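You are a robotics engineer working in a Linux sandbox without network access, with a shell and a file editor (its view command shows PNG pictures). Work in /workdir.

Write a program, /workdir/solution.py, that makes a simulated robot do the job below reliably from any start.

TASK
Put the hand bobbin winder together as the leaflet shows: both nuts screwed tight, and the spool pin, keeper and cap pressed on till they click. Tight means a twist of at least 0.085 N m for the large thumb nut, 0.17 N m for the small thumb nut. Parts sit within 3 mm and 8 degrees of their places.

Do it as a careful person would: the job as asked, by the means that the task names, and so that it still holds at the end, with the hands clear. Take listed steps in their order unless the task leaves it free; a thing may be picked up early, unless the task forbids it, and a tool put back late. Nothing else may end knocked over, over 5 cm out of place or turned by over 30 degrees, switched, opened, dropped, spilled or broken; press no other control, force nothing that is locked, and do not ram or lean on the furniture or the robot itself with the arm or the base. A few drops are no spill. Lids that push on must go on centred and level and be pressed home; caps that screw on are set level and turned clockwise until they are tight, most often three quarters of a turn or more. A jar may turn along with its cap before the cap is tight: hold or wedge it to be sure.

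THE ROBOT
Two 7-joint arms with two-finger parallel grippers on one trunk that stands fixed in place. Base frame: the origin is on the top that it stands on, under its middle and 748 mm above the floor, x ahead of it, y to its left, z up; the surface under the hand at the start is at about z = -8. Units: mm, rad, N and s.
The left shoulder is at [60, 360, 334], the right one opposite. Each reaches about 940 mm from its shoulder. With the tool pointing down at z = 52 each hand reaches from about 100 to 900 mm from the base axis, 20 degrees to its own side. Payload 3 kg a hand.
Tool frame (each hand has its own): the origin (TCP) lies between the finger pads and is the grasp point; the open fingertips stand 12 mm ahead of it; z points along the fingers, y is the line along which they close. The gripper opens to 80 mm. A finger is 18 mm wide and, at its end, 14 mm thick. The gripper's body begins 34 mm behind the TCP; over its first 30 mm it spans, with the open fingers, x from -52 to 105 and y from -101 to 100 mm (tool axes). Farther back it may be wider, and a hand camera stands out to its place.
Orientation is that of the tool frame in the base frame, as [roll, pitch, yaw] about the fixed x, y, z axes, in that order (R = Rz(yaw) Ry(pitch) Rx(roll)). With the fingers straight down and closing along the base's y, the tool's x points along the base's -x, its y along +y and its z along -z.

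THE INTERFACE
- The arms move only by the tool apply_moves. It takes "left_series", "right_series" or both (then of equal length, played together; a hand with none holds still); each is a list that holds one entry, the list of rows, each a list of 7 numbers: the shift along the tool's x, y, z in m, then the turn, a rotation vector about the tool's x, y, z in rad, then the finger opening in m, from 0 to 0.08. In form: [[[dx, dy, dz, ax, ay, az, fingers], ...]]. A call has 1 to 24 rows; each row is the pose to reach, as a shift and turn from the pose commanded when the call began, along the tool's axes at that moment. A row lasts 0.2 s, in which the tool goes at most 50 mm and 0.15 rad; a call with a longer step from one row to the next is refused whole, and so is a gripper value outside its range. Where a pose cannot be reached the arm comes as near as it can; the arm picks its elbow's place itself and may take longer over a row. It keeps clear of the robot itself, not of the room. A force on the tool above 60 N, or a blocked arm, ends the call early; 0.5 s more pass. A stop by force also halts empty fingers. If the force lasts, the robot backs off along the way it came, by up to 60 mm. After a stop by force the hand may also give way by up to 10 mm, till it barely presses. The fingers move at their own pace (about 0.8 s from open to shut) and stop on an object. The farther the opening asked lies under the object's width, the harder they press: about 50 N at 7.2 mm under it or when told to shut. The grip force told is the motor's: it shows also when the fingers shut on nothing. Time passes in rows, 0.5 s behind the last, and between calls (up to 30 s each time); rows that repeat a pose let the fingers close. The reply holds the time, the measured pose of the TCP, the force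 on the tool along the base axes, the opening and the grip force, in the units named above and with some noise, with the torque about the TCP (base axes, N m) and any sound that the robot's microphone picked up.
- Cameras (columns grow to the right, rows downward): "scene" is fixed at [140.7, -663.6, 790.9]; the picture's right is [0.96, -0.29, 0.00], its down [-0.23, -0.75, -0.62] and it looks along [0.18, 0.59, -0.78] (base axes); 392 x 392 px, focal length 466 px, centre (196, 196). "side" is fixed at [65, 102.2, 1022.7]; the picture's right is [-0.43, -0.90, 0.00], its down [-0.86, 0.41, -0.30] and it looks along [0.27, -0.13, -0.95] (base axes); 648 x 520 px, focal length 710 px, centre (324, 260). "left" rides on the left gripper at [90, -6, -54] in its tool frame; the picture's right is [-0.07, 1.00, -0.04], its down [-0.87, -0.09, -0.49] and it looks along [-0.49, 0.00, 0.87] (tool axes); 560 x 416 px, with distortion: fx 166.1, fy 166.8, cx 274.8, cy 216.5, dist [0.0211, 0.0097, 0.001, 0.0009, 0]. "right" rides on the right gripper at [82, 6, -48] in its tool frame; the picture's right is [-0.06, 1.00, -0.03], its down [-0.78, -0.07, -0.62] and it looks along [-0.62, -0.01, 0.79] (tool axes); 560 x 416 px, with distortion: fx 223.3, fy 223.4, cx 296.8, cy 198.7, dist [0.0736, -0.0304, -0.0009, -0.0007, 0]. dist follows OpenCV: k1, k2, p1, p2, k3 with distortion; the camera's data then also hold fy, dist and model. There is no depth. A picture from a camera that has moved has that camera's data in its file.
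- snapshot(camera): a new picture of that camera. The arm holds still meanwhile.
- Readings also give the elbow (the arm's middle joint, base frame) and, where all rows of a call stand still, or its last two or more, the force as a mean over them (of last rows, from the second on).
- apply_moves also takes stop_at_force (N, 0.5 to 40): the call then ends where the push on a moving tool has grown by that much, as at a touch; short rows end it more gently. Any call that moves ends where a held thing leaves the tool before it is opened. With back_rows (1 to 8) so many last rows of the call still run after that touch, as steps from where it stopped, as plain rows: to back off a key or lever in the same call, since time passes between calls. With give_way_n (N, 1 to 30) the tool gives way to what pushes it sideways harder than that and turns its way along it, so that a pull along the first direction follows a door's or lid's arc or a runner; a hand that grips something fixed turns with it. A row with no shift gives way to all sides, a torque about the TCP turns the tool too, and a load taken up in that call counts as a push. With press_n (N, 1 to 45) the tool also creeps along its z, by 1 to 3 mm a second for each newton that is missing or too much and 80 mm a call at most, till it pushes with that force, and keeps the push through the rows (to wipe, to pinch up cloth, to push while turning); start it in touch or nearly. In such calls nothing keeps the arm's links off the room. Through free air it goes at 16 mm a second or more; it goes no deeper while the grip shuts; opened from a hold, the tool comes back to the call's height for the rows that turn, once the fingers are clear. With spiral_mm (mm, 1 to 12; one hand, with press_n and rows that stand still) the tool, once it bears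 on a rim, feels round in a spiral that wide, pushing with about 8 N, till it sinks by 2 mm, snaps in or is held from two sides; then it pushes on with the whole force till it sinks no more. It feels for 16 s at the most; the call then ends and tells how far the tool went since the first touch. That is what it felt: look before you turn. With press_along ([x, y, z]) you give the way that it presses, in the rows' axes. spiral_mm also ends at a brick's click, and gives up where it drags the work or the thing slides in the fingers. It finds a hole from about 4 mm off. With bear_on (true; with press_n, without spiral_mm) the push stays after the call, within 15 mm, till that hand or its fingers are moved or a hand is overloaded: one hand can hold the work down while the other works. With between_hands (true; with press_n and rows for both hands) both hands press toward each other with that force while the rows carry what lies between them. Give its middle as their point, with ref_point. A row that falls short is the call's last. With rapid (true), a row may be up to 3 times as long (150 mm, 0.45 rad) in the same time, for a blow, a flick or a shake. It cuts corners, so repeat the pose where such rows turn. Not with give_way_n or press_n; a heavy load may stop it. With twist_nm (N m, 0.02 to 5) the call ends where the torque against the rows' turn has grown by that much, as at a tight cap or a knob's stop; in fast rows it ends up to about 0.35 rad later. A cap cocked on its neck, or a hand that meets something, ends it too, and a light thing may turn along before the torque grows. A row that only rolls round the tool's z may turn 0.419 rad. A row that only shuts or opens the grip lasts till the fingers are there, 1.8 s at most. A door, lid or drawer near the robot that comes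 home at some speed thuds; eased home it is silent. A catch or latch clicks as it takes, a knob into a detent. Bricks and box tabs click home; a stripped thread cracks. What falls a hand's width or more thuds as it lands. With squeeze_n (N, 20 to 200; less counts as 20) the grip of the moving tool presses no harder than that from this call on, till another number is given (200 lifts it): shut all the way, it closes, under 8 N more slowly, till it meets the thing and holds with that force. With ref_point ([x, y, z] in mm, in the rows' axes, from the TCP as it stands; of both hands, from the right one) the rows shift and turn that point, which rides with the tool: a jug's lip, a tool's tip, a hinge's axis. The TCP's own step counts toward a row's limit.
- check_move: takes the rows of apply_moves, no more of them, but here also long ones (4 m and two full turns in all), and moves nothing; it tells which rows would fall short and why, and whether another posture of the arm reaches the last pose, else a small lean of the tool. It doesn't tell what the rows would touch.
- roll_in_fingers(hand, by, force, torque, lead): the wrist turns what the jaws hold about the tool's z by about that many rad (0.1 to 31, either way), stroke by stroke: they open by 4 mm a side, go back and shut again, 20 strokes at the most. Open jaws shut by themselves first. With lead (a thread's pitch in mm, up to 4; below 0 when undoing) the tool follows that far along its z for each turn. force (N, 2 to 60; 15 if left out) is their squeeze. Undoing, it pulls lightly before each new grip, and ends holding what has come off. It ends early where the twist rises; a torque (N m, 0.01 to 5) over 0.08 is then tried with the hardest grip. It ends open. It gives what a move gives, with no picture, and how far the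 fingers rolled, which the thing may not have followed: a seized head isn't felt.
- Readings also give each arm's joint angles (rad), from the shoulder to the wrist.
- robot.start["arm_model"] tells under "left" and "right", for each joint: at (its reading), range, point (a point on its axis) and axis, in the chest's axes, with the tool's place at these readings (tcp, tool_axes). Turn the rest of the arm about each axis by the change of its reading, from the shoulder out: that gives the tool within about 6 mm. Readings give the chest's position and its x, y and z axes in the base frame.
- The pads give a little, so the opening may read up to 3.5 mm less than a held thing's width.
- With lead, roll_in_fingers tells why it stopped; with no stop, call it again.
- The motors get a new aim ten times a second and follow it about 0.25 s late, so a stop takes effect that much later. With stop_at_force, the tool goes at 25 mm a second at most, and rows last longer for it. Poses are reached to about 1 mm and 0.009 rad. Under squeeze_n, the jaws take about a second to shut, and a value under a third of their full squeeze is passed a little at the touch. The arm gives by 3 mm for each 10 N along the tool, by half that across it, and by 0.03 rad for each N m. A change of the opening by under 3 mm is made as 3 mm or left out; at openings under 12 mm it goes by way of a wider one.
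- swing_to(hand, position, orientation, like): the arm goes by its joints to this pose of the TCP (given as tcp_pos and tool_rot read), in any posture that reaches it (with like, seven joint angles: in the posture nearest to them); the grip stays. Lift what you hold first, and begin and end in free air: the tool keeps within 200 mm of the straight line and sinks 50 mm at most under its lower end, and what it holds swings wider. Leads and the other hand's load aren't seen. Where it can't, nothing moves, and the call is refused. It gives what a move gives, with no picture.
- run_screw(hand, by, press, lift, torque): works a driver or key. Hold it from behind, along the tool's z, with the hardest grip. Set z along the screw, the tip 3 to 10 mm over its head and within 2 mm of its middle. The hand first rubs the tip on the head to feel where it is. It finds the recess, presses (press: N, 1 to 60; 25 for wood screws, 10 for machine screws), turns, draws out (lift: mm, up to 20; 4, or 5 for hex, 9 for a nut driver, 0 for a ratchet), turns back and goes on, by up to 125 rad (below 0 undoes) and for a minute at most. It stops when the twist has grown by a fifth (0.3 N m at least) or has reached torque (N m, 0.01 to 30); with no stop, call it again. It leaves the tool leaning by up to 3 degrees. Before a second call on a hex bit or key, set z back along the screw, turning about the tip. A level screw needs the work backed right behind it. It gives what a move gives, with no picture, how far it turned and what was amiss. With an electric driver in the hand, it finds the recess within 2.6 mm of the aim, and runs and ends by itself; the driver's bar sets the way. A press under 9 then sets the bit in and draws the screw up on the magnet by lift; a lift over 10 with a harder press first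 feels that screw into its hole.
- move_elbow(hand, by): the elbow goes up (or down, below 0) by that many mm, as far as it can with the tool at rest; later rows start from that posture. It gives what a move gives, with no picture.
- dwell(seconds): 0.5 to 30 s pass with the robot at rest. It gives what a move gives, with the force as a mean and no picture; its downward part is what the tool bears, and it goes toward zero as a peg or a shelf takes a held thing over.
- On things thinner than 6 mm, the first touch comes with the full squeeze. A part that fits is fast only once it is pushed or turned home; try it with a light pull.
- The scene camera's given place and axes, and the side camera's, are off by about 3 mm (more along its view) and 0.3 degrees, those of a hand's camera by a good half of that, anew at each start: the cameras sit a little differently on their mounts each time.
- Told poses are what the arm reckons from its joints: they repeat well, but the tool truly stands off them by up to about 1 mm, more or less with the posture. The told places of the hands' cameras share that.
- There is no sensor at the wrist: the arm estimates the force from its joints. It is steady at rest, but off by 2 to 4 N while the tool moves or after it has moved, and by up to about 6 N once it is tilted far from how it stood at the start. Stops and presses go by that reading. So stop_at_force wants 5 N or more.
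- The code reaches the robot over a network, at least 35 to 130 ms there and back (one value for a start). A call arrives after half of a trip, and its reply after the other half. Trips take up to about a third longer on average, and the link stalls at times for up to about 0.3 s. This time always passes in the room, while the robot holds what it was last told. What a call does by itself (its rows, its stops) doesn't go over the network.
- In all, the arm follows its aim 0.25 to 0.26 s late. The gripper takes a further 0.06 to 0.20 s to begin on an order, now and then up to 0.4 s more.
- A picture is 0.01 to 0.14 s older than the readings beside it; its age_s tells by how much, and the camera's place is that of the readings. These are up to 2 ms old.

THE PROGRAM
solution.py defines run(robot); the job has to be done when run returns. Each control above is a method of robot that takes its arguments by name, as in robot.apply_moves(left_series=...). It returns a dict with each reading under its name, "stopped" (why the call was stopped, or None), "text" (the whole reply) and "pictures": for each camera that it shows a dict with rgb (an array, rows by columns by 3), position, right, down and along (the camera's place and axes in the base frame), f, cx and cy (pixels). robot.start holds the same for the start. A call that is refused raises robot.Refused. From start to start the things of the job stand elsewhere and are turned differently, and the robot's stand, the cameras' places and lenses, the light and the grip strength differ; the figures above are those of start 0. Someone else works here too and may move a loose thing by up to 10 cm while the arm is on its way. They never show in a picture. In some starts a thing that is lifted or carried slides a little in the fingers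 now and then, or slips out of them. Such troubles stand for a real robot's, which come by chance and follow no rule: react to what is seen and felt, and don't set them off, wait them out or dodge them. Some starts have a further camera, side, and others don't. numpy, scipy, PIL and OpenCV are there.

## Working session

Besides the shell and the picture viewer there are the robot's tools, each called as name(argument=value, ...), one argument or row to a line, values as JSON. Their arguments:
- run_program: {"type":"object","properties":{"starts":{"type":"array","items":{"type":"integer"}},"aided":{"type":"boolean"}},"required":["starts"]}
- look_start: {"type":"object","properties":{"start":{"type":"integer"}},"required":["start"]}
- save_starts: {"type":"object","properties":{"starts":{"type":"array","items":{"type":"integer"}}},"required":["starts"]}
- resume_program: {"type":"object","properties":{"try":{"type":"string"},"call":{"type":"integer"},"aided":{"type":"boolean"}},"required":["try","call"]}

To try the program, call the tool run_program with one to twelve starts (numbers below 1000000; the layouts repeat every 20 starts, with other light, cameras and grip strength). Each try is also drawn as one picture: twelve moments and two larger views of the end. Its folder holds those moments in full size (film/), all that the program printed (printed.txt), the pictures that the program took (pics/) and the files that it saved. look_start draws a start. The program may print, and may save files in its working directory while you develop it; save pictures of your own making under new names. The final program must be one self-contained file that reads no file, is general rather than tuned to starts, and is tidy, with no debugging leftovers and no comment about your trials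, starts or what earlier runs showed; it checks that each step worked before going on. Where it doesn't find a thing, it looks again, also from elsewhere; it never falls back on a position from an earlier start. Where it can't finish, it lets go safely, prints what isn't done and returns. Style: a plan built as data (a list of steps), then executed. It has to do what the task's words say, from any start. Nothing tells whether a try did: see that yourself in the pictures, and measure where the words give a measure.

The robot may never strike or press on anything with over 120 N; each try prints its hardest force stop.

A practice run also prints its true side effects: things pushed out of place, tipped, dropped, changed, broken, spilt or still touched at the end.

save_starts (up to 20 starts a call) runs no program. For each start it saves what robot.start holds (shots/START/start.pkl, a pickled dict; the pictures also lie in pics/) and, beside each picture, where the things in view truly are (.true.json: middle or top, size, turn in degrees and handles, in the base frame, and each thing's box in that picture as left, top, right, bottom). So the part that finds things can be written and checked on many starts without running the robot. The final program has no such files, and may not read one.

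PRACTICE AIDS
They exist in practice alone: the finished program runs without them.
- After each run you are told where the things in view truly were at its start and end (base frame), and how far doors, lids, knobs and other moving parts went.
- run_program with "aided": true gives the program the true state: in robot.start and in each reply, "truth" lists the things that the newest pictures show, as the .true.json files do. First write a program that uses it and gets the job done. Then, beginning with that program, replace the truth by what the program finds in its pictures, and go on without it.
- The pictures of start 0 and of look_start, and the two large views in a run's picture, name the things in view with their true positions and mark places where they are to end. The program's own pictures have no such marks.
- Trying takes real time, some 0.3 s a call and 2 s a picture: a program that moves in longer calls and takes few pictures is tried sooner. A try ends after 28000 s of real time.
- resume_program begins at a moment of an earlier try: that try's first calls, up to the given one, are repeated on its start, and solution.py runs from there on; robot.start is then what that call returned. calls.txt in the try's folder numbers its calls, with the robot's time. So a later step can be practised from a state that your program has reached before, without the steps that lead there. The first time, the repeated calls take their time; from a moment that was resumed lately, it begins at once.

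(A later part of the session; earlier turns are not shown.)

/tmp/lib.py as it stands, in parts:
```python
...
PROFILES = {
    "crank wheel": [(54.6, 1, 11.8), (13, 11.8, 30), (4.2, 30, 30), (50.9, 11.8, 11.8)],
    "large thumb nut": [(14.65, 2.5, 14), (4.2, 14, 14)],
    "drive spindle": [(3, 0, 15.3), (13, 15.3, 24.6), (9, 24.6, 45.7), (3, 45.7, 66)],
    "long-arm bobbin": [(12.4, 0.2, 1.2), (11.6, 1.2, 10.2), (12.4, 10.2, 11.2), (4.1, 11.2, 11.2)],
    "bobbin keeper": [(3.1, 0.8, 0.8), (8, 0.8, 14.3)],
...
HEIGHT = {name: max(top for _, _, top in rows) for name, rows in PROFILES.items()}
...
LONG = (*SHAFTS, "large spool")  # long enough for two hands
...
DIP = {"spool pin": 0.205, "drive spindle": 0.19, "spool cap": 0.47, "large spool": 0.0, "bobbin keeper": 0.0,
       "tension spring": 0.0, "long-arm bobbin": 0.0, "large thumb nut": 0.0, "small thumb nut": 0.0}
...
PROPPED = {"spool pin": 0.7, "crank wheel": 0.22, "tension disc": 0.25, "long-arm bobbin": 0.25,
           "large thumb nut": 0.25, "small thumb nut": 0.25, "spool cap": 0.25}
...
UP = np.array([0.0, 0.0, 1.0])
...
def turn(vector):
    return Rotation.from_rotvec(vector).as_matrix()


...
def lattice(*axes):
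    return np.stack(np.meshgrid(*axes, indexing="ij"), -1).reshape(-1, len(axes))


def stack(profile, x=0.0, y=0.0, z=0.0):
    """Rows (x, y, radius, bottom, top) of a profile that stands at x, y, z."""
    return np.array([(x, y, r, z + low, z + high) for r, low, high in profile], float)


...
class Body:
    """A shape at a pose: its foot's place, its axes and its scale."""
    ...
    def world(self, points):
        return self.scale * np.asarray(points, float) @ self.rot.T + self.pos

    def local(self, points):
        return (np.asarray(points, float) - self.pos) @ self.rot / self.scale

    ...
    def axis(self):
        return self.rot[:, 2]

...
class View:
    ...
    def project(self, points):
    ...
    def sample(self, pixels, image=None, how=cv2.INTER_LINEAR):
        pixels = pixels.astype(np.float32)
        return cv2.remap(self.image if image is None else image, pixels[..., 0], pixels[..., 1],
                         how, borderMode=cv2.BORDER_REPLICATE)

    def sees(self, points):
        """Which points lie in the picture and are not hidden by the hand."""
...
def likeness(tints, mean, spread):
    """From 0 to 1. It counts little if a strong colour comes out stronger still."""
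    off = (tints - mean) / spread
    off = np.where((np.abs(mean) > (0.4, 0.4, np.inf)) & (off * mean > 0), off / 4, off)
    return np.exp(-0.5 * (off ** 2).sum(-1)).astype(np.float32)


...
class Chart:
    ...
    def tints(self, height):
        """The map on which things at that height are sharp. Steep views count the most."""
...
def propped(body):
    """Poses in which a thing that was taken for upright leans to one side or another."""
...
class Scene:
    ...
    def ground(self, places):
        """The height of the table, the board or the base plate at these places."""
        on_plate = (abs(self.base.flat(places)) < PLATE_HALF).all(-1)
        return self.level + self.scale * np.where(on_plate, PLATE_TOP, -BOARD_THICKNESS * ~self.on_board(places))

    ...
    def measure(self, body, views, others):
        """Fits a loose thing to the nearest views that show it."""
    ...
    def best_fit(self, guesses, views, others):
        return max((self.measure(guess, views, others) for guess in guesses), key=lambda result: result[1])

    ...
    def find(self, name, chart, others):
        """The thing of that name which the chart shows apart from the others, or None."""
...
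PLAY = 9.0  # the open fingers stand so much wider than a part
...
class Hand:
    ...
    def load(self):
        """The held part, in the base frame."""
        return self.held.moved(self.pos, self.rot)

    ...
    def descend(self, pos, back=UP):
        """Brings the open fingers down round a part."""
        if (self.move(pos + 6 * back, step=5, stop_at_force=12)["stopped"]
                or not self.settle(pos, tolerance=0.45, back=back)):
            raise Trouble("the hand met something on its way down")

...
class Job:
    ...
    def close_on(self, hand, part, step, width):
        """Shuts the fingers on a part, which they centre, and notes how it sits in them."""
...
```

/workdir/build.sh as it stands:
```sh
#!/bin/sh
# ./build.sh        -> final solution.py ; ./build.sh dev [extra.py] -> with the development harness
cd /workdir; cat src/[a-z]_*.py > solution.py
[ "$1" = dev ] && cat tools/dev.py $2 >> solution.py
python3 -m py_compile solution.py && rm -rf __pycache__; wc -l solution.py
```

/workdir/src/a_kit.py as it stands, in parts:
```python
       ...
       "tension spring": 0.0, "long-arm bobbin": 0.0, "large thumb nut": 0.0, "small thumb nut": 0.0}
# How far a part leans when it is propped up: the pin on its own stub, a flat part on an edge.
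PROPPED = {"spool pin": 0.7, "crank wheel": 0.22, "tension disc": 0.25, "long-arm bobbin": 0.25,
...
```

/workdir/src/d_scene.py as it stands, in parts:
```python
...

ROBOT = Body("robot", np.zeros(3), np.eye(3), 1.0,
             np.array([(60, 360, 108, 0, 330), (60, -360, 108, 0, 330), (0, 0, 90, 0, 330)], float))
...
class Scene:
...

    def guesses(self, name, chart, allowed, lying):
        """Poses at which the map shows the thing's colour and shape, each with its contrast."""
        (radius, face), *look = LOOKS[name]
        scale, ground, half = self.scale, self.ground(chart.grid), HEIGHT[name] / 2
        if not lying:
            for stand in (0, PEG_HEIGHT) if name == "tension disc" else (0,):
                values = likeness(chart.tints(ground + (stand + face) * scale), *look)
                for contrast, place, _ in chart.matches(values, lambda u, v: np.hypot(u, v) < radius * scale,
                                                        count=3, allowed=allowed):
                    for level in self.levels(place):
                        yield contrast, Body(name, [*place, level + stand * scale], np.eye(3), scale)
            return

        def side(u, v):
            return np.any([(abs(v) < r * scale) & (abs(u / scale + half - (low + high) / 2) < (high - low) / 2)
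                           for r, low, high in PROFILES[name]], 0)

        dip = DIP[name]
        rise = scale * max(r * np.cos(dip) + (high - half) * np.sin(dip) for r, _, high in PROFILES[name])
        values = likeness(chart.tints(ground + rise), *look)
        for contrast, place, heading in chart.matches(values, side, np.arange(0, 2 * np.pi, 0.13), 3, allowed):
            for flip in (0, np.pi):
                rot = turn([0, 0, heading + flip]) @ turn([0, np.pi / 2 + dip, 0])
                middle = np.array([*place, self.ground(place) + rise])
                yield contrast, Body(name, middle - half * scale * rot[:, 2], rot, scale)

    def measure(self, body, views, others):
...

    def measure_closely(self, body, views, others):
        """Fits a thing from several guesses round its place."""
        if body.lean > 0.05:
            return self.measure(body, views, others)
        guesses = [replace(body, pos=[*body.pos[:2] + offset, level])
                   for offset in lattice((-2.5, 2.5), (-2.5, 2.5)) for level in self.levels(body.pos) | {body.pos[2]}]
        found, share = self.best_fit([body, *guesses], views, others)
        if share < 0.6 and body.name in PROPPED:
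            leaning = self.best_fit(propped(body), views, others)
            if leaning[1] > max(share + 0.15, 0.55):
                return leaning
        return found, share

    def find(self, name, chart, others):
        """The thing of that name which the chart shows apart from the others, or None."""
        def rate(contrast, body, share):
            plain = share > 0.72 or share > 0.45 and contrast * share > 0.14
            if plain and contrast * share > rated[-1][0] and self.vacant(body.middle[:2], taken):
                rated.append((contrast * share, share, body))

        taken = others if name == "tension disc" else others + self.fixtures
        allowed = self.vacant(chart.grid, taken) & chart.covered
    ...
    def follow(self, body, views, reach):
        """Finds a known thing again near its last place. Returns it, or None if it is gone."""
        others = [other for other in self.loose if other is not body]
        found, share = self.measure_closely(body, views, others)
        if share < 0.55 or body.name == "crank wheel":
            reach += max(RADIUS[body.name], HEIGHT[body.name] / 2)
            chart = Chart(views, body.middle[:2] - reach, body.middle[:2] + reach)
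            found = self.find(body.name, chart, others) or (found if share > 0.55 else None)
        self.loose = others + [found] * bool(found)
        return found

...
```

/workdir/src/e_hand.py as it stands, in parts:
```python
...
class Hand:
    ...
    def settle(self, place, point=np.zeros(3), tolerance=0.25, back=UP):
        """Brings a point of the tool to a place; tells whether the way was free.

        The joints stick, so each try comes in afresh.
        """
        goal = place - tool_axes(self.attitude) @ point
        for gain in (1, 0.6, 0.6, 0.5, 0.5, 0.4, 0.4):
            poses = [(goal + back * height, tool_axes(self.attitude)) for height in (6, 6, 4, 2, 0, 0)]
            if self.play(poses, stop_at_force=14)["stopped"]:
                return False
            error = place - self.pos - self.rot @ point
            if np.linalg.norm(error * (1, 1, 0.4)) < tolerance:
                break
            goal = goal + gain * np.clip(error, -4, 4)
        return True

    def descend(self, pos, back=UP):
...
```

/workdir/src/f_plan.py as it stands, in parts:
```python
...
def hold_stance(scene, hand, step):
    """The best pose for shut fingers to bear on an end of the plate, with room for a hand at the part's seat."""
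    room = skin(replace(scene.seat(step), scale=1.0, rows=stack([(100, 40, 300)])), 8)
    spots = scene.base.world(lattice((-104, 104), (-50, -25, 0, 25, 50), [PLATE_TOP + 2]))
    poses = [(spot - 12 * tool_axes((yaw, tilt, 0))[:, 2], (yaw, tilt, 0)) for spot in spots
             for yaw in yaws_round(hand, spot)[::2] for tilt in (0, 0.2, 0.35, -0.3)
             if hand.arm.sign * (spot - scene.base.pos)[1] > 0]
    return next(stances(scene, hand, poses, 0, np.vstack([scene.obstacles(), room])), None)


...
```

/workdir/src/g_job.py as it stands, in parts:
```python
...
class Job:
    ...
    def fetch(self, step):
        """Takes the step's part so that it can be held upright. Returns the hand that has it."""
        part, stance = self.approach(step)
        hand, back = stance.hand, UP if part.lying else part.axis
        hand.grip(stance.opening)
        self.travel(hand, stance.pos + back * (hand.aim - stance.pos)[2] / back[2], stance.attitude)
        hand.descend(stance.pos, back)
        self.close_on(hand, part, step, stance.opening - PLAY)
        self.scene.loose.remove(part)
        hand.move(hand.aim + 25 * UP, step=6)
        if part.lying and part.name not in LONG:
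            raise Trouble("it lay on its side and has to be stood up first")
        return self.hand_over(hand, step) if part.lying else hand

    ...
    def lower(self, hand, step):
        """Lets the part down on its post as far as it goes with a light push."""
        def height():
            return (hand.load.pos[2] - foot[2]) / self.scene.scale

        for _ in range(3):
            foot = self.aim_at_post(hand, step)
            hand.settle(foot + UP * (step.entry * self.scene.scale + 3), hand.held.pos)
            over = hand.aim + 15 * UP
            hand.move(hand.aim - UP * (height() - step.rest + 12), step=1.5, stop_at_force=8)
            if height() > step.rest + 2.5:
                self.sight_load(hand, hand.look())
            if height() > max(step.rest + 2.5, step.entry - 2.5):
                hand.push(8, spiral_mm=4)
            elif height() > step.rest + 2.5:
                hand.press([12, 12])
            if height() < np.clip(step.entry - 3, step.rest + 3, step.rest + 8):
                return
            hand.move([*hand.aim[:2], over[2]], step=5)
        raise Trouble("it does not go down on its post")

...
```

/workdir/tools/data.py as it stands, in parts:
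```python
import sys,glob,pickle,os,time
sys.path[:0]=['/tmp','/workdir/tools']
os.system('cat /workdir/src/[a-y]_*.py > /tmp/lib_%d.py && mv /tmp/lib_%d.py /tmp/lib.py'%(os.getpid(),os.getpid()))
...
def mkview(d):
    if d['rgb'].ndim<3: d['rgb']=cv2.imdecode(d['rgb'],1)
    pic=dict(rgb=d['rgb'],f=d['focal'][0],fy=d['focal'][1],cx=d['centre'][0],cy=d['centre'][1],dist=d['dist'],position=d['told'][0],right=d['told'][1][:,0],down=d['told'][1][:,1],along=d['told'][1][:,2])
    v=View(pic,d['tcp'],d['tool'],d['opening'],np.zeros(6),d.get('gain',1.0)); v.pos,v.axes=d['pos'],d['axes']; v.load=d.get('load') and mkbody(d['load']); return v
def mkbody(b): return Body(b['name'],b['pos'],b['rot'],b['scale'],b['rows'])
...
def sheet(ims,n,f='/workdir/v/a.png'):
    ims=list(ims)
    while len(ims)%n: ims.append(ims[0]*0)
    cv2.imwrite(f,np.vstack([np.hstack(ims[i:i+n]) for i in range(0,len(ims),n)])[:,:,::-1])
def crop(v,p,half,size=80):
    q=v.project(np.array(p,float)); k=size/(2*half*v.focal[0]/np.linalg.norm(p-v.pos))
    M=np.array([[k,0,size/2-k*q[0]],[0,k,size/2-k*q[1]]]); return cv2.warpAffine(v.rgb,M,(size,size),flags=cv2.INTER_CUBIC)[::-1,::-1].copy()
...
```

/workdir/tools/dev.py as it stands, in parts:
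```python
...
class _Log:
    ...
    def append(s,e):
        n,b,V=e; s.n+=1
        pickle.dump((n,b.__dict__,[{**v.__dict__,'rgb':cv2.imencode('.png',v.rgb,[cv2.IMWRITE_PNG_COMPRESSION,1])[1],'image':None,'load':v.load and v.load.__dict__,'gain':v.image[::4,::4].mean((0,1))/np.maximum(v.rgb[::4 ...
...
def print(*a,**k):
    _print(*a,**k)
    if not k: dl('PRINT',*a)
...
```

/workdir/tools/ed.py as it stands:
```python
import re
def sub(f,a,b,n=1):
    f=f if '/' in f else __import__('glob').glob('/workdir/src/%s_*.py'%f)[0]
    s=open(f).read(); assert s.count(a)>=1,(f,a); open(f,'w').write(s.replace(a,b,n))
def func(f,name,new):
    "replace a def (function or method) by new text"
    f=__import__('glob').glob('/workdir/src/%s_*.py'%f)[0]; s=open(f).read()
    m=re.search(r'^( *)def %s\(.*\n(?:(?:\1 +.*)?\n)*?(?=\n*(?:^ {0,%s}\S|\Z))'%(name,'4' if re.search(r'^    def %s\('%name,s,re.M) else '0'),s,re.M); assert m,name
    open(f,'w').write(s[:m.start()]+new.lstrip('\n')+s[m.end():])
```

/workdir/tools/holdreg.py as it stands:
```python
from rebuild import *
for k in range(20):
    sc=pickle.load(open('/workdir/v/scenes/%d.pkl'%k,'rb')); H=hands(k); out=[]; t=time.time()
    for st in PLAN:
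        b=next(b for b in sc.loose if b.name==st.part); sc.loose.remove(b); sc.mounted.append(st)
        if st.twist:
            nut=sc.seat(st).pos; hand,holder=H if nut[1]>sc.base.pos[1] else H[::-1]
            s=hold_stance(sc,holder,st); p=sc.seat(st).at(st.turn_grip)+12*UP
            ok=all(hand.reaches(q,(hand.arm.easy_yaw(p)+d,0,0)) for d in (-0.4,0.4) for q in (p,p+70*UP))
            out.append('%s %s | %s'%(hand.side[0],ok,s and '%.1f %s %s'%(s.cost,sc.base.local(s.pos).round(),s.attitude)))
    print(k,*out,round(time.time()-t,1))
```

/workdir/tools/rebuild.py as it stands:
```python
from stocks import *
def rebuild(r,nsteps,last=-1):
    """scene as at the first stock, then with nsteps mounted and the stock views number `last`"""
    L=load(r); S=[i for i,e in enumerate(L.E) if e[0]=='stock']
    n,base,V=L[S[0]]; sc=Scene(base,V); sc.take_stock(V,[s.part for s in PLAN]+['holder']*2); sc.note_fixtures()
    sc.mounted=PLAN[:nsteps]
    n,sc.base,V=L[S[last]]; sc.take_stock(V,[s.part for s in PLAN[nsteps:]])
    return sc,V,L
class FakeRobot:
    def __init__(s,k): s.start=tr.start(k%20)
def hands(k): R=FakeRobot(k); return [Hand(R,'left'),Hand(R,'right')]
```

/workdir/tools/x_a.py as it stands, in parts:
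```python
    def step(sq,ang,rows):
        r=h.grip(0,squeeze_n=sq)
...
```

```bash
cd /workdir && cp -r src old/src_046 && python3 - <<'E'
import sys; sys.path.insert(0,'/workdir/tools'); sys.dont_write_bytecode=True
from ed import *
sub('a','''# How far a part leans when''','''SQUAT = set(DIP) - set(LONG)
# How far a part leans when''')
sub('d','''ROBOT = Body("robot"''','''def lying_rise(name):
    """How high a lying part's middle is."""
    return max(r * np.cos(DIP[name]) + (high - HEIGHT[name] / 2) * np.sin(DIP[name]) for r, _, high in PROFILES[name])


def ribbing(spring, view):
    """How strongly the brightness ripples along a spring's axis, as it should from coil to coil."""
    x, y, _ = spring.local(view.pos)
    angle, height = np.meshgrid(np.arctan2(y, x) + np.linspace(-0.8, 0.8, 9), np.arange(2.5, 14.6, 0.75))
    side = spring.world(np.stack([7 * np.cos(angle), 7 * np.sin(angle), height], -1))
    grey = view.sample(view.project(side)).mean((1, 2)) + 1
    return np.median(abs(grey[4:] - 2 * grey[2:-2] + grey[:-4])) / grey.mean()


ROBOT = Body("robot"''')
sub('d','''    def guesses(self''','''    def laid(self, name, place, heading):
        """A part that lies on its side with its middle over a place."""
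        rot = turn([0, 0, heading]) @ turn([0, np.pi / 2 + DIP[name], 0])
        foot = np.r_[place, self.ground(place)] + self.scale * (lying_rise(name) * UP - HEIGHT[name] / 2 * rot[:, 2])
        return Body(name, foot, rot, self.scale)

    def guesses(self''')
sub('d','''        dip = DIP[name]
        rise = scale * max(r * np.cos(dip) + (high - half) * np.sin(dip) for r, _, high in PROFILES[name])
        values = likeness(chart.tints(ground + rise), *look)
''','''        values = likeness(chart.tints(ground + scale * lying_rise(name)), *look)
''')
sub('d','''                rot = turn([0, 0, heading + flip]) @ turn([0, np.pi / 2 + dip, 0])
                middle = np.array([*place, self.ground(place) + rise])
                yield contrast, Body(name, middle - half * scale * rot[:, 2], rot, scale)
''','''                yield contrast, self.laid(name, place, heading + flip)
''')
func('d','measure_closely','''
    def measure_closely(self, body, views, others):
        """Fits a thing from several guesses round its place. Only now it shows for sure whether a squat one lies."""
        if body.lean > 0.05 and not (body.lying and body.name in SQUAT):
            return self.measure(body, views, others)
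        name, place = body.name, body.middle[:2]
        levels = self.levels(place) if body.lying else self.levels(place) | {body.pos[2]}
        found, share = self.best_fit([replace(body, pos=[*place + offset, level], rot=np.eye(3)) for level in levels
                                      for offset in [(0, 0), *lattice((-2.5, 2.5), (-2.5, 2.5))]], views, others)
        if share < 0.6 and name in PROPPED:
            leaning = self.best_fit(propped(found if body.lying else body), views, others)
            if leaning[1] > max(share + 0.15, 0.55):
                found, share = leaning
        if name in SQUAT and (body.lying or share < 0.6):
            guesses = [self.laid(name, place, heading) for heading in np.linspace(0, 2 * np.pi, 15, endpoint=False)]
            fits = [self.measure(guess, views, others) for guess in guesses + [body] * body.lying]
            if max(result[1] for result in fits) > share:
                coiled = views[-2:] if name == "tension spring" else []
                return max(fits, key=lambda result: result[1] + sum(ribbing(result[0], view) for view in coiled))
        return found, share
''')
sub('d','''            found = self.find(body.name, chart, others) or (found if share > 0.55 else None)
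''','''            spotted = self.find(body.name, chart, others)
            if spotted and spotted.name in SQUAT:
                spotted = self.measure_closely(spotted, views, others)[0]
            found = spotted or (found if share > 0.55 else None)
''')
sub('d','guesses + [body] * body.lying','guesses + [body] * bool(body.lying)')
E
./py <<'E'
from multiprocessing import Pool
S=pickle.load(open('/workdir/v/springs.pkl','rb'))
sc=pickle.load(open('/workdir/v/scenes/0.pkl','rb')); sc.mounted=[]
def one(k):
    r,i,e=S[k]; b=mkbody(e[1]); V=[mkview(dict(v)) for v in e[2]]
    z=b.pos[2] if not b.lying else b.middle[2]-7.2*b.scale+{52:9.2,48:-1.3,51:1.8}.get(k,0)
    sc.scale=b.scale; sc.ground=lambda p:np.full(np.shape(p)[:-1],z)
    t=time.time(); f,q=sc.measure_closely(b,V,[])
    return k,bool(b.lying),bool(f.lying),round(q,2),f.middle-b.middle,round(np.degrees(np.arctan2(*f.axis[1::-1]))%180),round(time.time()-t,1)
with Pool(2) as p:
    for x in p.map(one,range(len(S))):
        if x[1] or x[2] or abs(x[4]).max()>0.5 or x[3]<0.66: print(*x)
E
```

```text
3 False False 0.65 [0.18 0.2  0.32] 0 0.3
13 False False 0.64 [ 0.01 -0.05  0.04] 0 0.4
14 True True 0.73 [-0.01  0.03  0.04] 22 4.4
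15 True True 0.76 [0.36 1.01 4.21] 22 2.9
16 False True 0.71 [0.53 1.52 1.81] 23 2.8
17 False True 0.76 [0.17 1.43 0.38] 22 3.0
18 True True 0.63 [-0.46 -0.87 -1.73] 3 3.6
19 True True 0.55 [-0.4   1.03 -1.54] 5 3.9
48 True False 0.73 [-1.12  0.1  -0.67] 0 3.2
49 False True 0.46 [ 0.78 -2.46  0.32] 89 2.1
50 True True 0.67 [-0.63  0.07  0.12] 84 2.7
51 True True 0.53 [-2.64  1.54  1.82] 101 2.5
52 True True 0.66 [ 1.96 -0.79  2.58] 8 2.5
53 False True 0.57 [ 2.59 -1.47 -2.18] 8 3.0
54 False True 0.62 [ 0.08  3.71 -4.52] 172 3.6
```

```bash
cd /workdir && python3 - <<'E'
import sys; sys.path.insert(0,'/workdir/tools'); sys.dont_write_bytecode=True
from ed import *
sub('d','''        if share < 0.55 or body.name == "crank wheel":
''','''        sure = share > (0.68 if found.lying and not body.lying else 0.55)
        if not sure or body.name == "crank wheel":
''')
sub('d','found = spotted or (found if share > 0.55 else None)','found = spotted or (found if sure else None)')
sub('g','''        hand.descend(stance.pos, back)
        self.close_on(hand, part, step, stance.opening - PLAY)
        self.scene.loose.remove(part)
''','''        self.scene.loose.remove(part)
        hand.descend(stance.pos, back)
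        self.close_on(hand, part, step, stance.opening - PLAY)
''')
sub('g','''            if height() < np.clip(step.entry - 3, step.rest + 3, step.rest + 8):
''','''            centred = np.linalg.norm((hand.load.pos - foot)[:2]) < 6
            if centred and height() < np.clip(step.entry - 3, step.rest + 3, step.rest + 8):
''')
sub('e','''            goal = goal + gain * np.clip(error, -4, 4)
        return True
''','''            goal = goal + gain * np.clip(error, -4, 4)
        return np.linalg.norm(error) < 3
''')
sub('e','"""Brings a point of the tool to a place; tells whether the way was free.','"""Brings a point of the tool to a place; tells whether it got there.')
sub('f','stack([(100, 40, 300)])','stack([(112, 40, 300)])')
sub('f','for tilt in (0, 0.2, 0.35, -0.3)','for tilt in (0, 0.2, 0.35, 0.5, -0.3)')
E
./py < tools/holdreg.py; grep -h lowered runs/0{29,34,45,46}_*/dev.txt | awk '{print $0}' | python3 -c "
import sys,re,numpy as np
P=np.array([(50,4.1),(-12.15,-24.95),(-80,-33.85),(-85,34.05)])
D={}
for l in sys.stdin:
    v=np.array(re.findall(r'\[(.*?)\]',l)[0].split(),float); r=l.split('rest')[1].split()[0]
    D.setdefault(r,[]).append((np.linalg.norm(P-v[:2],axis=1).min(),v[2]-float(r)))
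for r,a in D.items():
    a=np.array(a); print(r,len(a),np.sort(a[:,0])[-3:].round(1),np.sort(a[:,1])[[0,1,-2,-1]].round(1))"
```

```text
0 r True | 4.1 [-110.    1.   39.] [-1.8   0.35  0.  ] l True | 4.4 [110.  51.  39.] [1.62 0.35 0.  ] 1.2
1 r True | 5.6 [-109.   53.   39.] [-2.04  0.35  0.  ] l False | 4.8 [113.  52.  39.] [1.84 0.5  0.  ] 1.0
2 r True | 4.3 [-110.    1.   38.] [-1.62  0.35  0.  ] l True | 4.2 [113.  51.  39.] [1.7 0.5 0. ] 0.9
3 r True | 4.4 [-109.   51.   38.] [-1.72  0.35  0.  ] l True | 4.5 [112.  51.  39.] [1.73 0.5  0.  ] 0.9
4 r True | 4.2 [-107.    0.   37.] [-1.6  0.2  0. ] l True | 4.2 [109. -50.  38.] [1.49 0.35 0.  ] 0.9
5 r True | 3.9 [-109.  -25.   38.] [-1.46  0.35  0.  ] l True | 4.6 [112.  52.  38.] [1.87 0.5  0.  ] 0.8
6 r True | 3.9 [-110.   -0.   38.] [-1.42  0.35  0.  ] l True | 4.7 [105.  53.  37.] [2.78 0.2  0.  ] 0.9
7 r True | 4.3 [-109.  -51.   38.] [-1.54  0.35  0.  ] l True | 4.6 [107.  51.  37.] [1.93 0.2  0.  ] 0.9
8 r True | 4.9 [-112.   52.   38.] [-1.7  0.5  0. ] l True | 4.0 [112.  50.  38.] [1.68 0.5  0.  ] 0.8
9 r True | 4.7 [-109.  -49.   38.] [-1.66  0.35  0.  ] l True | 4.8 [105.  59.  39.] [3.11 0.5  0.  ] 0.9
10 r True | 3.8 [-110.  -50.   38.] [-1.51  0.35  0.  ] l True | 4.8 [113.  49.  39.] [1.53 0.5  0.  ] 0.9
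11 r True | 5.3 [-113.  -23.   39.] [-1.78  0.5   0.  ] l True | 4.1 [110.  50.  38.] [1.66 0.35 0.  ] 1.0
12 r True | 5.4 [-107.   50.   37.] [-1.64  0.2   0.  ] l False | 4.5 [109.  51.  38.] [1.81 0.35 0.  ] 1.0
13 r True | 4.5 [-108.   54.   38.] [-2.29  0.35  0.  ] l True | 4.3 [109. -51.  38.] [1.49 0.35 0.  ] 0.9
14 r True | 3.9 [-109.    0.   38.] [-1.5   0.35  0.  ] l True | 4.7 [105.  59.  39.] [3.11 0.5  0.  ] 0.7
15 r True | 4.3 [-110.   51.   38.] [-1.81  0.35  0.  ] l True | 4.7 [106.  59.  39.] [2.86 0.5  0.  ] 0.9
16 r True | 4.4 [-109.   51.   38.] [-1.64  0.35  0.  ] l True | 4.1 [113.  50.  39.] [1.7 0.5 0. ] 0.9
17 r True | 5.0 [-110.    0.   38.] [-1.66  0.35  0.  ] l True | 4.6 [113.  49.  39.] [1.39 0.5  0.  ] 0.9
18 r True | 3.9 [-109.    0.   37.] [-1.66  0.35  0.  ] l True | 4.5 [112.  51.  38.] [1.68 0.5  0.  ] 0.8
19 r True | 4.0 [-110.  -26.   39.] [-1.54  0.35  0.  ] l True | 4.6 [108.  54.  39.] [2.34 0.35 0.  ] 0.9
34.6 32 [0.6 0.6 0.7] [-0.4 -0.4  1.   1.3]
73 32 [0.9 1.  1.6] [-1.2 -0.9  2.4  2.5]
21.8 32 [0.9 0.9 1.2] [-1.5 -1.   0.7  0.8]
68.5 32 [1. 1. 1.] [-1.2 -1.   0.4  0.9]
80 32 [1.2 1.4 2.1] [-1.7 -1.5  0.7  1.2]
34.8 32 [0.8 0.8 1.5] [-0.8 -0.4  1.2  1.7]
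40.2 31 [0.8 0.8 1. ] [-0.   0.4  1.8  1.8]
44.6 32 [1.1 1.4 9.5] [-12.9  -2.5   1.4   1.6]
67 32 [0.8 0.8 0.8] [-1.3 -1.2  1.4  1.6]
27.5 16 [1.  1.  1.3] [-5.1 -3.8  3.5  3.9]
45.7 16 [1.2 1.2 1.3] [-2.  -1.5  0.4  0.9]
109.5 16 [1.1 1.1 1.6] [-2.  -1.8  0.1  0.3]
```

```bash
cd /workdir && sed -i 's/(hand.load.pos - foot)\[:2\]) < 6/(hand.load.pos - foot)[:2]) < 5/' src/g_job.py && ./build.sh dev
```

```text
1794 solution.py
```

run_program(
  starts=[153,160,161,162,163,164,165,166],
)

```text
start 153: the program ran to its end; ended at 1411 s after 736 calls; force stops 0; side effects: none; picture: runs/047_start153/film.png
truly, at the start (base frame, mm): crank wheel middle [487.0, -124.0, 22.0], turned 0.0 degrees; drive spindle middle [443.0, 152.0, 36.0], turned -2.0 degrees; long-arm bobbin middle [480.0, 369.0, 10.0], turned -72.0 degrees; tension disc middle [380.0, 318.0, 19.0], turned -84.0 degrees; tension disc middle [377.0, 384.0, 19.0], turned -84.0 degrees; tension spring middle [456.0, 453.0, 12.0], turned 100.0 degrees; large spool middle [500.0, 184.0, 34.0], turned -43.0 degrees; large thumb nut middle [316.0, -298.0, 11.0], turned 24.0 degrees; bobbin keeper middle [414.0, -283.0, 12.0], turned -9.0 degrees; small thumb nut middle [493.0, -314.0, 11.0], turned 162.0 degrees; spool pin middle [425.0, 433.0, 17.0], turned -22.0 degrees; spool cap middle [500.0, -272.0, 13.0], turned -68.0 degrees; bobbin winder leaflet middle [666.0, 76.0, 128.0], turned -88.0 degrees; project board middle [391.0, 69.0, 9.0], turned -87.0 degrees; winder base middle [358.0, 68.0, 42.0], turned -87.0 degrees
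truly, at the end (base frame, mm): crank wheel middle [364.0, 21.0, 56.0], turned 33.0 degrees; drive spindle middle [333.0, 79.0, 57.0], turned 96.0 degrees; long-arm bobbin middle [333.0, 79.0, 74.0], turned -61.0 degrees; tension disc middle [321.0, 142.0, 45.0], turned -116.0 degrees; tension disc middle [321.0, 142.0, 41.0], turned -61.0 degrees; tension spring middle [321.0, 143.0, 55.0], turned 138.0 degrees; large spool middle [385.0, 151.0, 77.0], turned -77.0 degrees; large thumb nut middle [363.0, 21.0, 74.0], turned -87.0 degrees; bobbin keeper middle [333.0, 79.0, 87.0], turned 37.0 degrees; small thumb nut middle [321.0, 143.0, 70.0], turned -119.0 degrees; spool pin middle [386.0, 151.0, 73.0], turned 118.0 degrees; spool cap middle [385.0, 151.0, 116.0], turned -22.0 degrees; laundry tub middle [631.0, -826.0, 28.0], turned -83.0 degrees
The winder is put together.
confirmed 12 real 1722 cpu 64 mem 257

start 160: the program ran to its end; ended at 2038 s after 1014 calls; force stops 0; side effects: none; picture: runs/047_start160/film.png
truly, at the start (base frame, mm): crank wheel middle [407.0, -228.0, 18.0], turned -138.0 degrees; drive spindle middle [514.0, 28.0, 32.0], turned 117.0 degrees; long-arm bobbin middle [312.0, 328.0, 6.0], turned -178.0 degrees; tension disc middle [390.0, 201.0, 14.0], turned -95.0 degrees; tension disc middle [398.0, 266.0, 14.0], turned -110.0 degrees; tension spring middle [372.0, -394.0, 8.0], turned 97.0 degrees; large spool middle [463.0, 53.0, 30.0], turned -29.0 degrees; large thumb nut middle [297.0, -402.0, 8.0], turned 39.0 degrees; bobbin keeper middle [320.0, 147.0, 8.0], turned 4.0 degrees; small thumb nut middle [305.0, -222.0, 8.0], turned -100.0 degrees; spool pin middle [533.0, 255.0, 7.0],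 turned -88.0 degrees; spool cap middle [442.0, -392.0, 9.0], turned 42.0 degrees; bobbin winder leaflet middle [636.0, -60.0, 124.0], turned -97.0 degrees
truly, at the end (base frame, mm): crank wheel middle [328.0, -80.0, 51.0], turned 91.0 degrees; drive spindle middle [308.0, -20.0, 52.0], turned 73.0 degrees; long-arm bobbin middle [308.0, -21.0, 68.0], turned 178.0 degrees; tension disc middle [306.0, 43.0, 36.0], turned -119.0 degrees; tension disc middle [307.0, 44.0, 40.0], turned -140.0 degrees; tension spring middle [307.0, 43.0, 50.0], turned 150.0 degrees; large spool middle [463.0, 53.0, 30.0], turned -29.0 degrees; large thumb nut middle [328.0, -81.0, 68.0], turned -107.0 degrees; bobbin keeper middle [308.0, -20.0, 81.0], turned 9.0 degrees; small thumb nut middle [307.0, 44.0, 64.0], turned -147.0 degrees; spool pin middle [532.0, 254.0, 7.0], turned -88.0 degrees; spool cap middle [442.0, -392.0, 9.0], turned 42.0 degrees
tension disc: it slipped out of the fingers
spool pin: it was not found
spool pin: it was not found
spool pin: it was not found
spool pin: it was not found
spool pin: it was not found
spool pin: it was not found
spool pin: it was not found
Stopped: the spool pin could not be put on. Not done: spool pin, large spool, spool cap
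confirmed 9 real 2008 cpu 259 mem 270

start 161: the program ran to its end; ended at 1451 s after 731 calls; force stops 0; side effects: none; picture: runs/047_start161/film.png
truly, at the start (base frame, mm): crank wheel middle [388.0, -160.0, 22.0], turned -123.0 degrees; drive spindle middle [441.0, -33.0, 36.0], turned 71.0 degrees; long-arm bobbin middle [290.0, -308.0, 10.0], turned -60.0 degrees; tension disc middle [308.0, 297.0, 19.0], turned 102.0 degrees; tension disc middle [306.0, 362.0, 19.0], turned -69.0 degrees; tension spring middle [430.0, 345.0, 13.0], turned 110.0 degrees; large spool middle [427.0, 208.0, 34.0], turned 139.0 degrees; large thumb nut middle [306.0, -142.0, 12.0], turned -10.0 degrees; bobbin keeper middle [496.0, -318.0, 3.0], turned 2.0 degrees; small thumb nut middle [416.0, 403.0, 12.0], turned -81.0 degrees; spool pin middle [331.0, 469.0, 13.0], turned 82.0 degrees; spool cap middle [346.0, -308.0, 13.0], turned -11.0 degrees; bobbin winder leaflet middle [580.0, 117.0, 128.0], turned -88.0 degrees; project board middle [318.0, 56.0, 9.0], turned -88.0 degrees; winder base middle [286.0, 55.0, 41.0], turned -88.0 degrees
truly, at the end (base frame, mm): crank wheel middle [290.0, 10.0, 55.0], turned -96.0 degrees; drive spindle middle [261.0, 67.0, 56.0], turned 173.0 degrees; long-arm bobbin middle [261.0, 67.0, 72.0], turned 10.0 degrees; tension disc middle [250.0, 130.0, 44.0], turned 21.0 degrees; tension disc middle [250.0, 130.0, 40.0], turned 101.0 degrees; tension spring middle [251.0, 130.0, 54.0], turned 13.0 degrees; large spool middle [312.0, 137.0, 76.0], turned 86.0 degrees; large thumb nut middle [290.0, 10.0, 72.0], turned -16.0 degrees; bobbin keeper middle [261.0, 67.0, 85.0], turned 96.0 degrees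; small thumb nut middle [250.0, 130.0, 68.0], turned -58.0 degrees; spool pin middle [313.0, 137.0, 72.0], turned 93.0 degrees; spool cap middle [312.0, 137.0, 113.0], turned 14.0 degrees; laundry tub middle [555.0, -840.0, 33.0], turned -84.0 degrees
The winder is put together.
confirmed 12 real 1779 cpu 72 mem 258

start 162: the program ran to its end; ended at 1297 s after 678 calls; force stops 0; side effects: none; picture: runs/047_start162/film.png
truly, at the start (base frame, mm): crank wheel middle [474.0, -138.0, 23.0], turned -55.0 degrees; drive spindle middle [492.0, -25.0, 37.0], turned -103.0 degrees; long-arm bobbin middle [486.0, 387.0, 11.0], turned -70.0 degrees; tension disc middle [378.0, 292.0, 19.0], turned -72.0 degrees; tension disc middle [374.0, 358.0, 19.0], turned 99.0 degrees; tension spring middle [531.0, -349.0, 13.0], turned -40.0 degrees; large spool middle [494.0, 267.0, 35.0], turned -94.0 degrees; large thumb nut middle [376.0, -320.0, 12.0], turned -124.0 degrees; bobbin keeper middle [378.0, 401.0, 13.0], turned -17.0 degrees; small thumb nut middle [529.0, -262.0, 12.0], turned -28.0 degrees; spool pin middle [296.0, 396.0, 18.0], turned 162.0 degrees; spool cap middle [460.0, -294.0, 14.0], turned 40.0 degrees; bobbin winder leaflet middle [667.0, 80.0, 129.0], turned -86.0 degrees; project board middle [395.0, 46.0, 10.0], turned -86.0 degrees; winder base middle [362.0, 43.0, 42.0], turned -86.0 degrees
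truly, at the end (base frame, mm): crank wheel middle [370.0, -4.0, 56.0], turned -105.0 degrees; drive spindle middle [338.0, 53.0, 58.0], turned -120.0 degrees; long-arm bobbin middle [338.0, 54.0, 74.0], turned -87.0 degrees; tension disc middle [325.0, 118.0, 41.0], turned -10.0 degrees; tension disc middle [326.0, 117.0, 46.0], turned 149.0 degrees; tension spring middle [326.0, 117.0, 56.0], turned 30.0 degrees; large spool middle [389.0, 127.0, 78.0], turned -129.0 degrees; large thumb nut middle [370.0, -4.0, 75.0], turned 144.0 degrees; bobbin keeper middle [338.0, 53.0, 87.0], turned -14.0 degrees; small thumb nut middle [325.0, 117.0, 70.0], turned -18.0 degrees; spool pin middle [389.0, 126.0, 74.0], turned -95.0 degrees; spool cap middle [389.0, 126.0, 116.0], turned 87.0 degrees
The winder is put together.
confirmed 12 real 1594 cpu 73 mem 257

start 163: the program ran to its end; ended at 1356 s after 705 calls; force stops 0; side effects: none; picture: runs/047_start163/film.png
truly, at the start (base frame, mm): crank wheel middle [396.0, -235.0, 28.0], turned -110.0 degrees; drive spindle middle [400.0, 64.0, 42.0], turned -28.0 degrees; long-arm bobbin middle [293.0, 361.0, 15.0], turned 29.0 degrees; tension disc middle [333.0, 253.0, 24.0], turned -84.0 degrees; tension disc middle [333.0, 321.0, 24.0], turned -83.0 degrees; tension spring middle [278.0, 192.0, 17.0], turned 71.0 degrees; large spool middle [470.0, 1.0, 40.0], turned -23.0 degrees; large thumb nut middle [502.0, -258.0, 7.0], turned 18.0 degrees; bobbin keeper middle [497.0, -303.0, 7.0], turned 105.0 degrees; small thumb nut middle [286.0, -172.0, 16.0], turned 51.0 degrees; spool pin middle [472.0, 371.0, 16.0], turned -174.0 degrees; spool cap middle [342.0, -365.0, 18.0],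 turned -14.0 degrees; bobbin winder leaflet middle [605.0, -1.0, 133.0], turned -91.0 degrees; project board middle [330.0, 2.0, 14.0], turned -91.0 degrees; winder base middle [296.0, 3.0, 47.0], turned -91.0 degrees
truly, at the end (base frame, mm): crank wheel middle [299.0, -45.0, 61.0], turned 157.0 degrees; drive spindle middle [272.0, 15.0, 63.0], turned -8.0 degrees; long-arm bobbin middle [271.0, 15.0, 80.0], turned 29.0 degrees; tension disc middle [264.0, 81.0, 51.0], turned -51.0 degrees; tension disc middle [265.0, 81.0, 46.0], turned 86.0 degrees; tension spring middle [264.0, 81.0, 61.0], turned 22.0 degrees; large spool middle [330.0, 84.0, 83.0], turned 64.0 degrees; large thumb nut middle [299.0, -45.0, 80.0], turned -137.0 degrees; bobbin keeper middle [272.0, 15.0, 93.0], turned -155.0 degrees; small thumb nut middle [264.0, 81.0, 75.0], turned 16.0 degrees; spool pin middle [330.0, 85.0, 79.0], turned 149.0 degrees; spool cap middle [330.0, 85.0, 122.0], turned 9.0 degrees; laundry tub middle [521.0, -905.0, 38.0], turned -87.0 degrees
The winder is put together.
confirmed 12 real 1713 cpu 72 mem 257

start 164: the program ran to its end; ended at 1391 s after 736 calls; force stops 0; side effects: none; picture: runs/047_start164/film.png
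truly, at the start (base frame, mm): crank wheel middle [492.0, -90.0, 28.0], turned -133.0 degrees; drive spindle middle [478.0, 149.0, 42.0], turned 17.0 degrees; long-arm bobbin middle [302.0, -272.0, 15.0], turned 26.0 degrees; tension disc middle [394.0, 303.0, 24.0], turned -98.0 degrees; tension disc middle [396.0, 372.0, 24.0], turned -91.0 degrees; tension spring middle [525.0, -300.0, 17.0], turned 72.0 degrees; large spool middle [512.0, 78.0, 40.0], turned 179.0 degrees; large thumb nut middle [313.0, -149.0, 16.0], turned -14.0 degrees; bobbin keeper middle [449.0, 437.0, 17.0], turned 13.0 degrees; small thumb nut middle [411.0, 416.0, 16.0], turned 30.0 degrees; spool pin middle [327.0, 337.0, 22.0], turned 148.0 degrees; spool cap middle [527.0, -199.0, 18.0], turned -155.0 degrees; bobbin winder leaflet middle [664.0, 43.0, 132.0], turned -91.0 degrees; winder base middle [355.0, 50.0, 48.0], turned -91.0 degrees; project board middle [389.0, 49.0, 14.0], turned -91.0 degrees
truly, at the end (base frame, mm): crank wheel middle [357.0, 2.0, 62.0], turned 56.0 degrees; drive spindle middle [330.0, 63.0, 64.0], turned 19.0 degrees; long-arm bobbin middle [330.0, 63.0, 81.0], turned 79.0 degrees; tension disc middle [323.0, 130.0, 46.0], turned -129.0 degrees; tension disc middle [323.0, 130.0, 51.0], turned -99.0 degrees; tension spring middle [323.0, 130.0, 61.0], turned 120.0 degrees; large spool middle [390.0, 134.0, 84.0], turned 142.0 degrees; large thumb nut middle [357.0, 1.0, 81.0], turned 164.0 degrees; bobbin keeper middle [330.0, 63.0, 94.0], turned -58.0 degrees; small thumb nut middle [323.0, 130.0, 76.0], turned -148.0 degrees; spool pin middle [390.0, 133.0, 80.0], turned -65.0 degrees; spool cap middle [390.0, 133.0, 123.0], turned -59.0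 degrees; laundry tub middle [569.0, -860.0, 34.0], turned -87.0 degrees
spool cap: it slipped out of the fingers
The winder is put together.
confirmed 12 real 1612 cpu 83 mem 259

start 165: the program ran to its end; ended at 1469 s after 703 calls; force stops 0; side effects: none; picture: runs/047_start165/film.png
truly, at the start (base frame, mm): crank wheel middle [514.0, -248.0, 23.0], turned 72.0 degrees; drive spindle middle [514.0, 28.0, 37.0], turned 4.0 degrees; long-arm bobbin middle [451.0, 322.0, 10.0], turned -14.0 degrees; tension disc middle [377.0, 187.0, 19.0], turned -67.0 degrees; tension disc middle [369.0, 256.0, 19.0], turned 96.0 degrees; tension spring middle [359.0, 324.0, 13.0], turned 150.0 degrees; large spool middle [529.0, -132.0, 35.0], turned -174.0 degrees; large thumb nut middle [350.0, -422.0, 12.0], turned -43.0 degrees; bobbin keeper middle [549.0, -411.0, 12.0], turned 124.0 degrees; small thumb nut middle [384.0, -269.0, 12.0], turned -22.0 degrees; spool pin middle [513.0, 231.0, 18.0], turned -99.0 degrees; spool cap middle [446.0, -429.0, 13.0], turned -95.0 degrees; bobbin winder leaflet middle [679.0, -35.0, 128.0], turned -83.0 degrees; project board middle [406.0, -66.0, 9.0], turned -83.0 degrees; winder base middle [372.0, -70.0, 43.0], turned -83.0 degrees
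truly, at the end (base frame, mm): crank wheel middle [381.0, -119.0, 58.0], turned 115.0 degrees; drive spindle middle [346.0, -62.0, 59.0], turned -27.0 degrees; long-arm bobbin middle [346.0, -62.0, 76.0], turned -19.0 degrees; tension disc middle [330.0, 3.0, 47.0], turned -67.0 degrees; tension disc middle [329.0, 3.0, 42.0], turned 132.0 degrees; tension spring middle [329.0, 4.0, 57.0], turned -141.0 degrees; large spool middle [395.0, 16.0, 80.0], turned -129.0 degrees; large thumb nut middle [381.0, -119.0, 76.0], turned -97.0 degrees; bobbin keeper middle [346.0, -62.0, 89.0], turned -155.0 degrees; small thumb nut middle [329.0, 4.0, 72.0], turned -173.0 degrees; spool pin middle [395.0, 16.0, 75.0], turned 107.0 degrees; spool cap middle [395.0, 16.0, 119.0], turned -30.0 degrees
truly, parts that move: door lever turns from 0 (shut) to 40 (open) degrees: -0 at the start, -0 to -0 on the way, -0 at the end
The winder is put together.
confirmed 12 real 1780 cpu 65 mem 258

start 166: the program ran to its end; ended at 1434 s after 729 calls; force stops 0; side effects: none; picture: runs/047_start166/film.png
truly, at the start (base frame, mm): crank wheel middle [454.0, -252.0, 24.0], turned -55.0 degrees; drive spindle middle [494.0, 57.0, 37.0], turned 119.0 degrees; long-arm bobbin middle [451.0, -396.0, 11.0], turned 31.0 degrees; tension disc middle [350.0, 210.0, 20.0], turned -93.0 degrees; tension disc middle [343.0, 276.0, 20.0], turned 77.0 degrees; tension spring middle [477.0, -323.0, 14.0], turned -148.0 degrees; large spool middle [443.0, 35.0, 35.0], turned 171.0 degrees; large thumb nut middle [498.0, -406.0, 13.0], turned -148.0 degrees; bobbin keeper middle [277.0, 304.0, 13.0], turned -153.0 degrees; small thumb nut middle [491.0, 228.0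, 13.0], turned 37.0 degrees; spool pin middle [454.0, 348.0, 18.0], turned 66.0 degrees; spool cap middle [320.0, -345.0, 14.0], turned -33.0 degrees; bobbin winder leaflet middle [636.0, 6.0, 129.0], turned -84.0 degrees; project board middle [375.0, -35.0, 10.0], turned -84.0 degrees; winder base middle [342.0, -39.0, 43.0], turned -84.0 degrees
truly, at the end (base frame, mm): crank wheel middle [350.0, -85.0, 57.0], turned -173.0 degrees; drive spindle middle [317.0, -29.0, 58.0], turned 71.0 degrees; long-arm bobbin middle [317.0, -29.0, 75.0], turned 111.0 degrees; tension disc middle [301.0, 34.0, 42.0], turned -38.0 degrees; tension disc middle [302.0, 34.0, 46.0], turned -171.0 degrees; tension spring middle [303.0, 34.0, 56.0], turned -95.0 degrees; large spool middle [366.0, 46.0, 78.0], turned 131.0 degrees; large thumb nut middle [350.0, -85.0, 75.0], turned -66.0 degrees; bobbin keeper middle [317.0, -29.0, 88.0], turned -161.0 degrees; small thumb nut middle [302.0, 34.0, 70.0], turned 32.0 degrees; spool pin middle [365.0, 45.0, 74.0], turned 113.0 degrees; spool cap middle [365.0, 46.0, 116.0], turned -10.0 degrees; door lever middle [701.0, 884.0, 277.0], turned to -0.0 degrees (shut 0.0, open 40.0)
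truly, parts that move: door lever turns from 0 (shut) to 40 (open) degrees: -0 at the start, -0 to -0 on the way, -0 at the end
The winder is put together.
confirmed 12 real 1659 cpu 61 mem 258
```

```bash
cd /workdir && grep -n "stock\|PRINT" runs/047_start160/dev.txt | cut -c1-420 | head -20; ./py <<'E'
L=load('047_start160'); S=[i for i,e in enumerate(L.E) if e[0]=='stock']
ims=[]; p=np.array([533,255,7.])
for i in S[:1]+S[2:4]:
    n,b,V=L[i]
    V=sorted([v for v in V if v.sees(p)],key=lambda v:np.linalg.norm(v.pos-p))[:5]
    ims+=[crop(v,p,90,220) for v in V]+[np.zeros((220,220,3),np.uint8)]*(5-len(V))
sheet(ims,5)
E
```

```text
5:  99 #64 stock 2 14 of 14 [('nk wheel', 407, -228, 15), ('m bobbin', 312, 327, 7), ('pool cap', 442, -392, 9), ('n keeper', 320, 147, 7), ('humb nut', 304, -222, 8), ('ge spool', 463, 53, 30), ('ion disc', 390, 201, 15), ('ion disc', 397, 266, 14), ('humb nut', 296, -402, 8), ('pool pin', 541, 258, 9, 'L'), (' spindle', 513, 28, 30), ('n spring', 371, -394, 9), ('holder', 383, 137, 9), ('holder', 488, 200, 9)]
125: 740 #367 PRINT tension disc: it slipped out of the fingers
132: 799 #406 stock 43 5 of 7 [('pool cap', 442, -392, 9), ('humb nut', 304, -222, 8), ('ge spool', 463, 53, 30), ('ion disc', 397, 266, 14), ('n spring', 371, -394, 9)]
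214:1306 #639 stock 69 2 of 3 [('pool cap', 442, -392, 9), ('ge spool', 463, 53, 30)]
221:1365 #675 stock 70 3 of 3 [('pool cap', 442, -392, 9), ('ge spool', 463, 53, 30), ('pool pin', 541, 257, 8, 'L')]
229:1456 #723 stock 73 3 of 3 [('pool cap', 442, -392, 9), ('ge spool', 463, 53, 30), ('pool pin', 540, 257, 9, 'L')]
238:1556 #774 stock 76 3 of 3 [('pool cap', 442, -392, 9), ('ge spool', 463, 53, 30), ('pool pin', 541, 258, 10, 'L')]
246:1661 #823 stock 79 3 of 3 [('pool cap', 442, -392, 9), ('ge spool', 463, 53, 30), ('pool pin', 540, 257, 9, 'L')]
247:1661 #823 PRINT spool pin: it was not found
252:1710 #840 PRINT spool pin: it was not found
277:1777 #871 PRINT spool pin: it was not found
303:1837 #904 PRINT spool pin: it was not found
330:1897 #938 PRINT spool pin: it was not found
356:1959 #972 PRINT spool pin: it was not found
382:2020 #1005 PRINT spool pin: it was not found
385:2036 #1012 PRINT Stopped: the spool pin could not be put on. Not done: spool pin, large spool, spool cap
386:2038 #1014 PRINT confirmed 9 real 2008 cpu 259 mem 270
```

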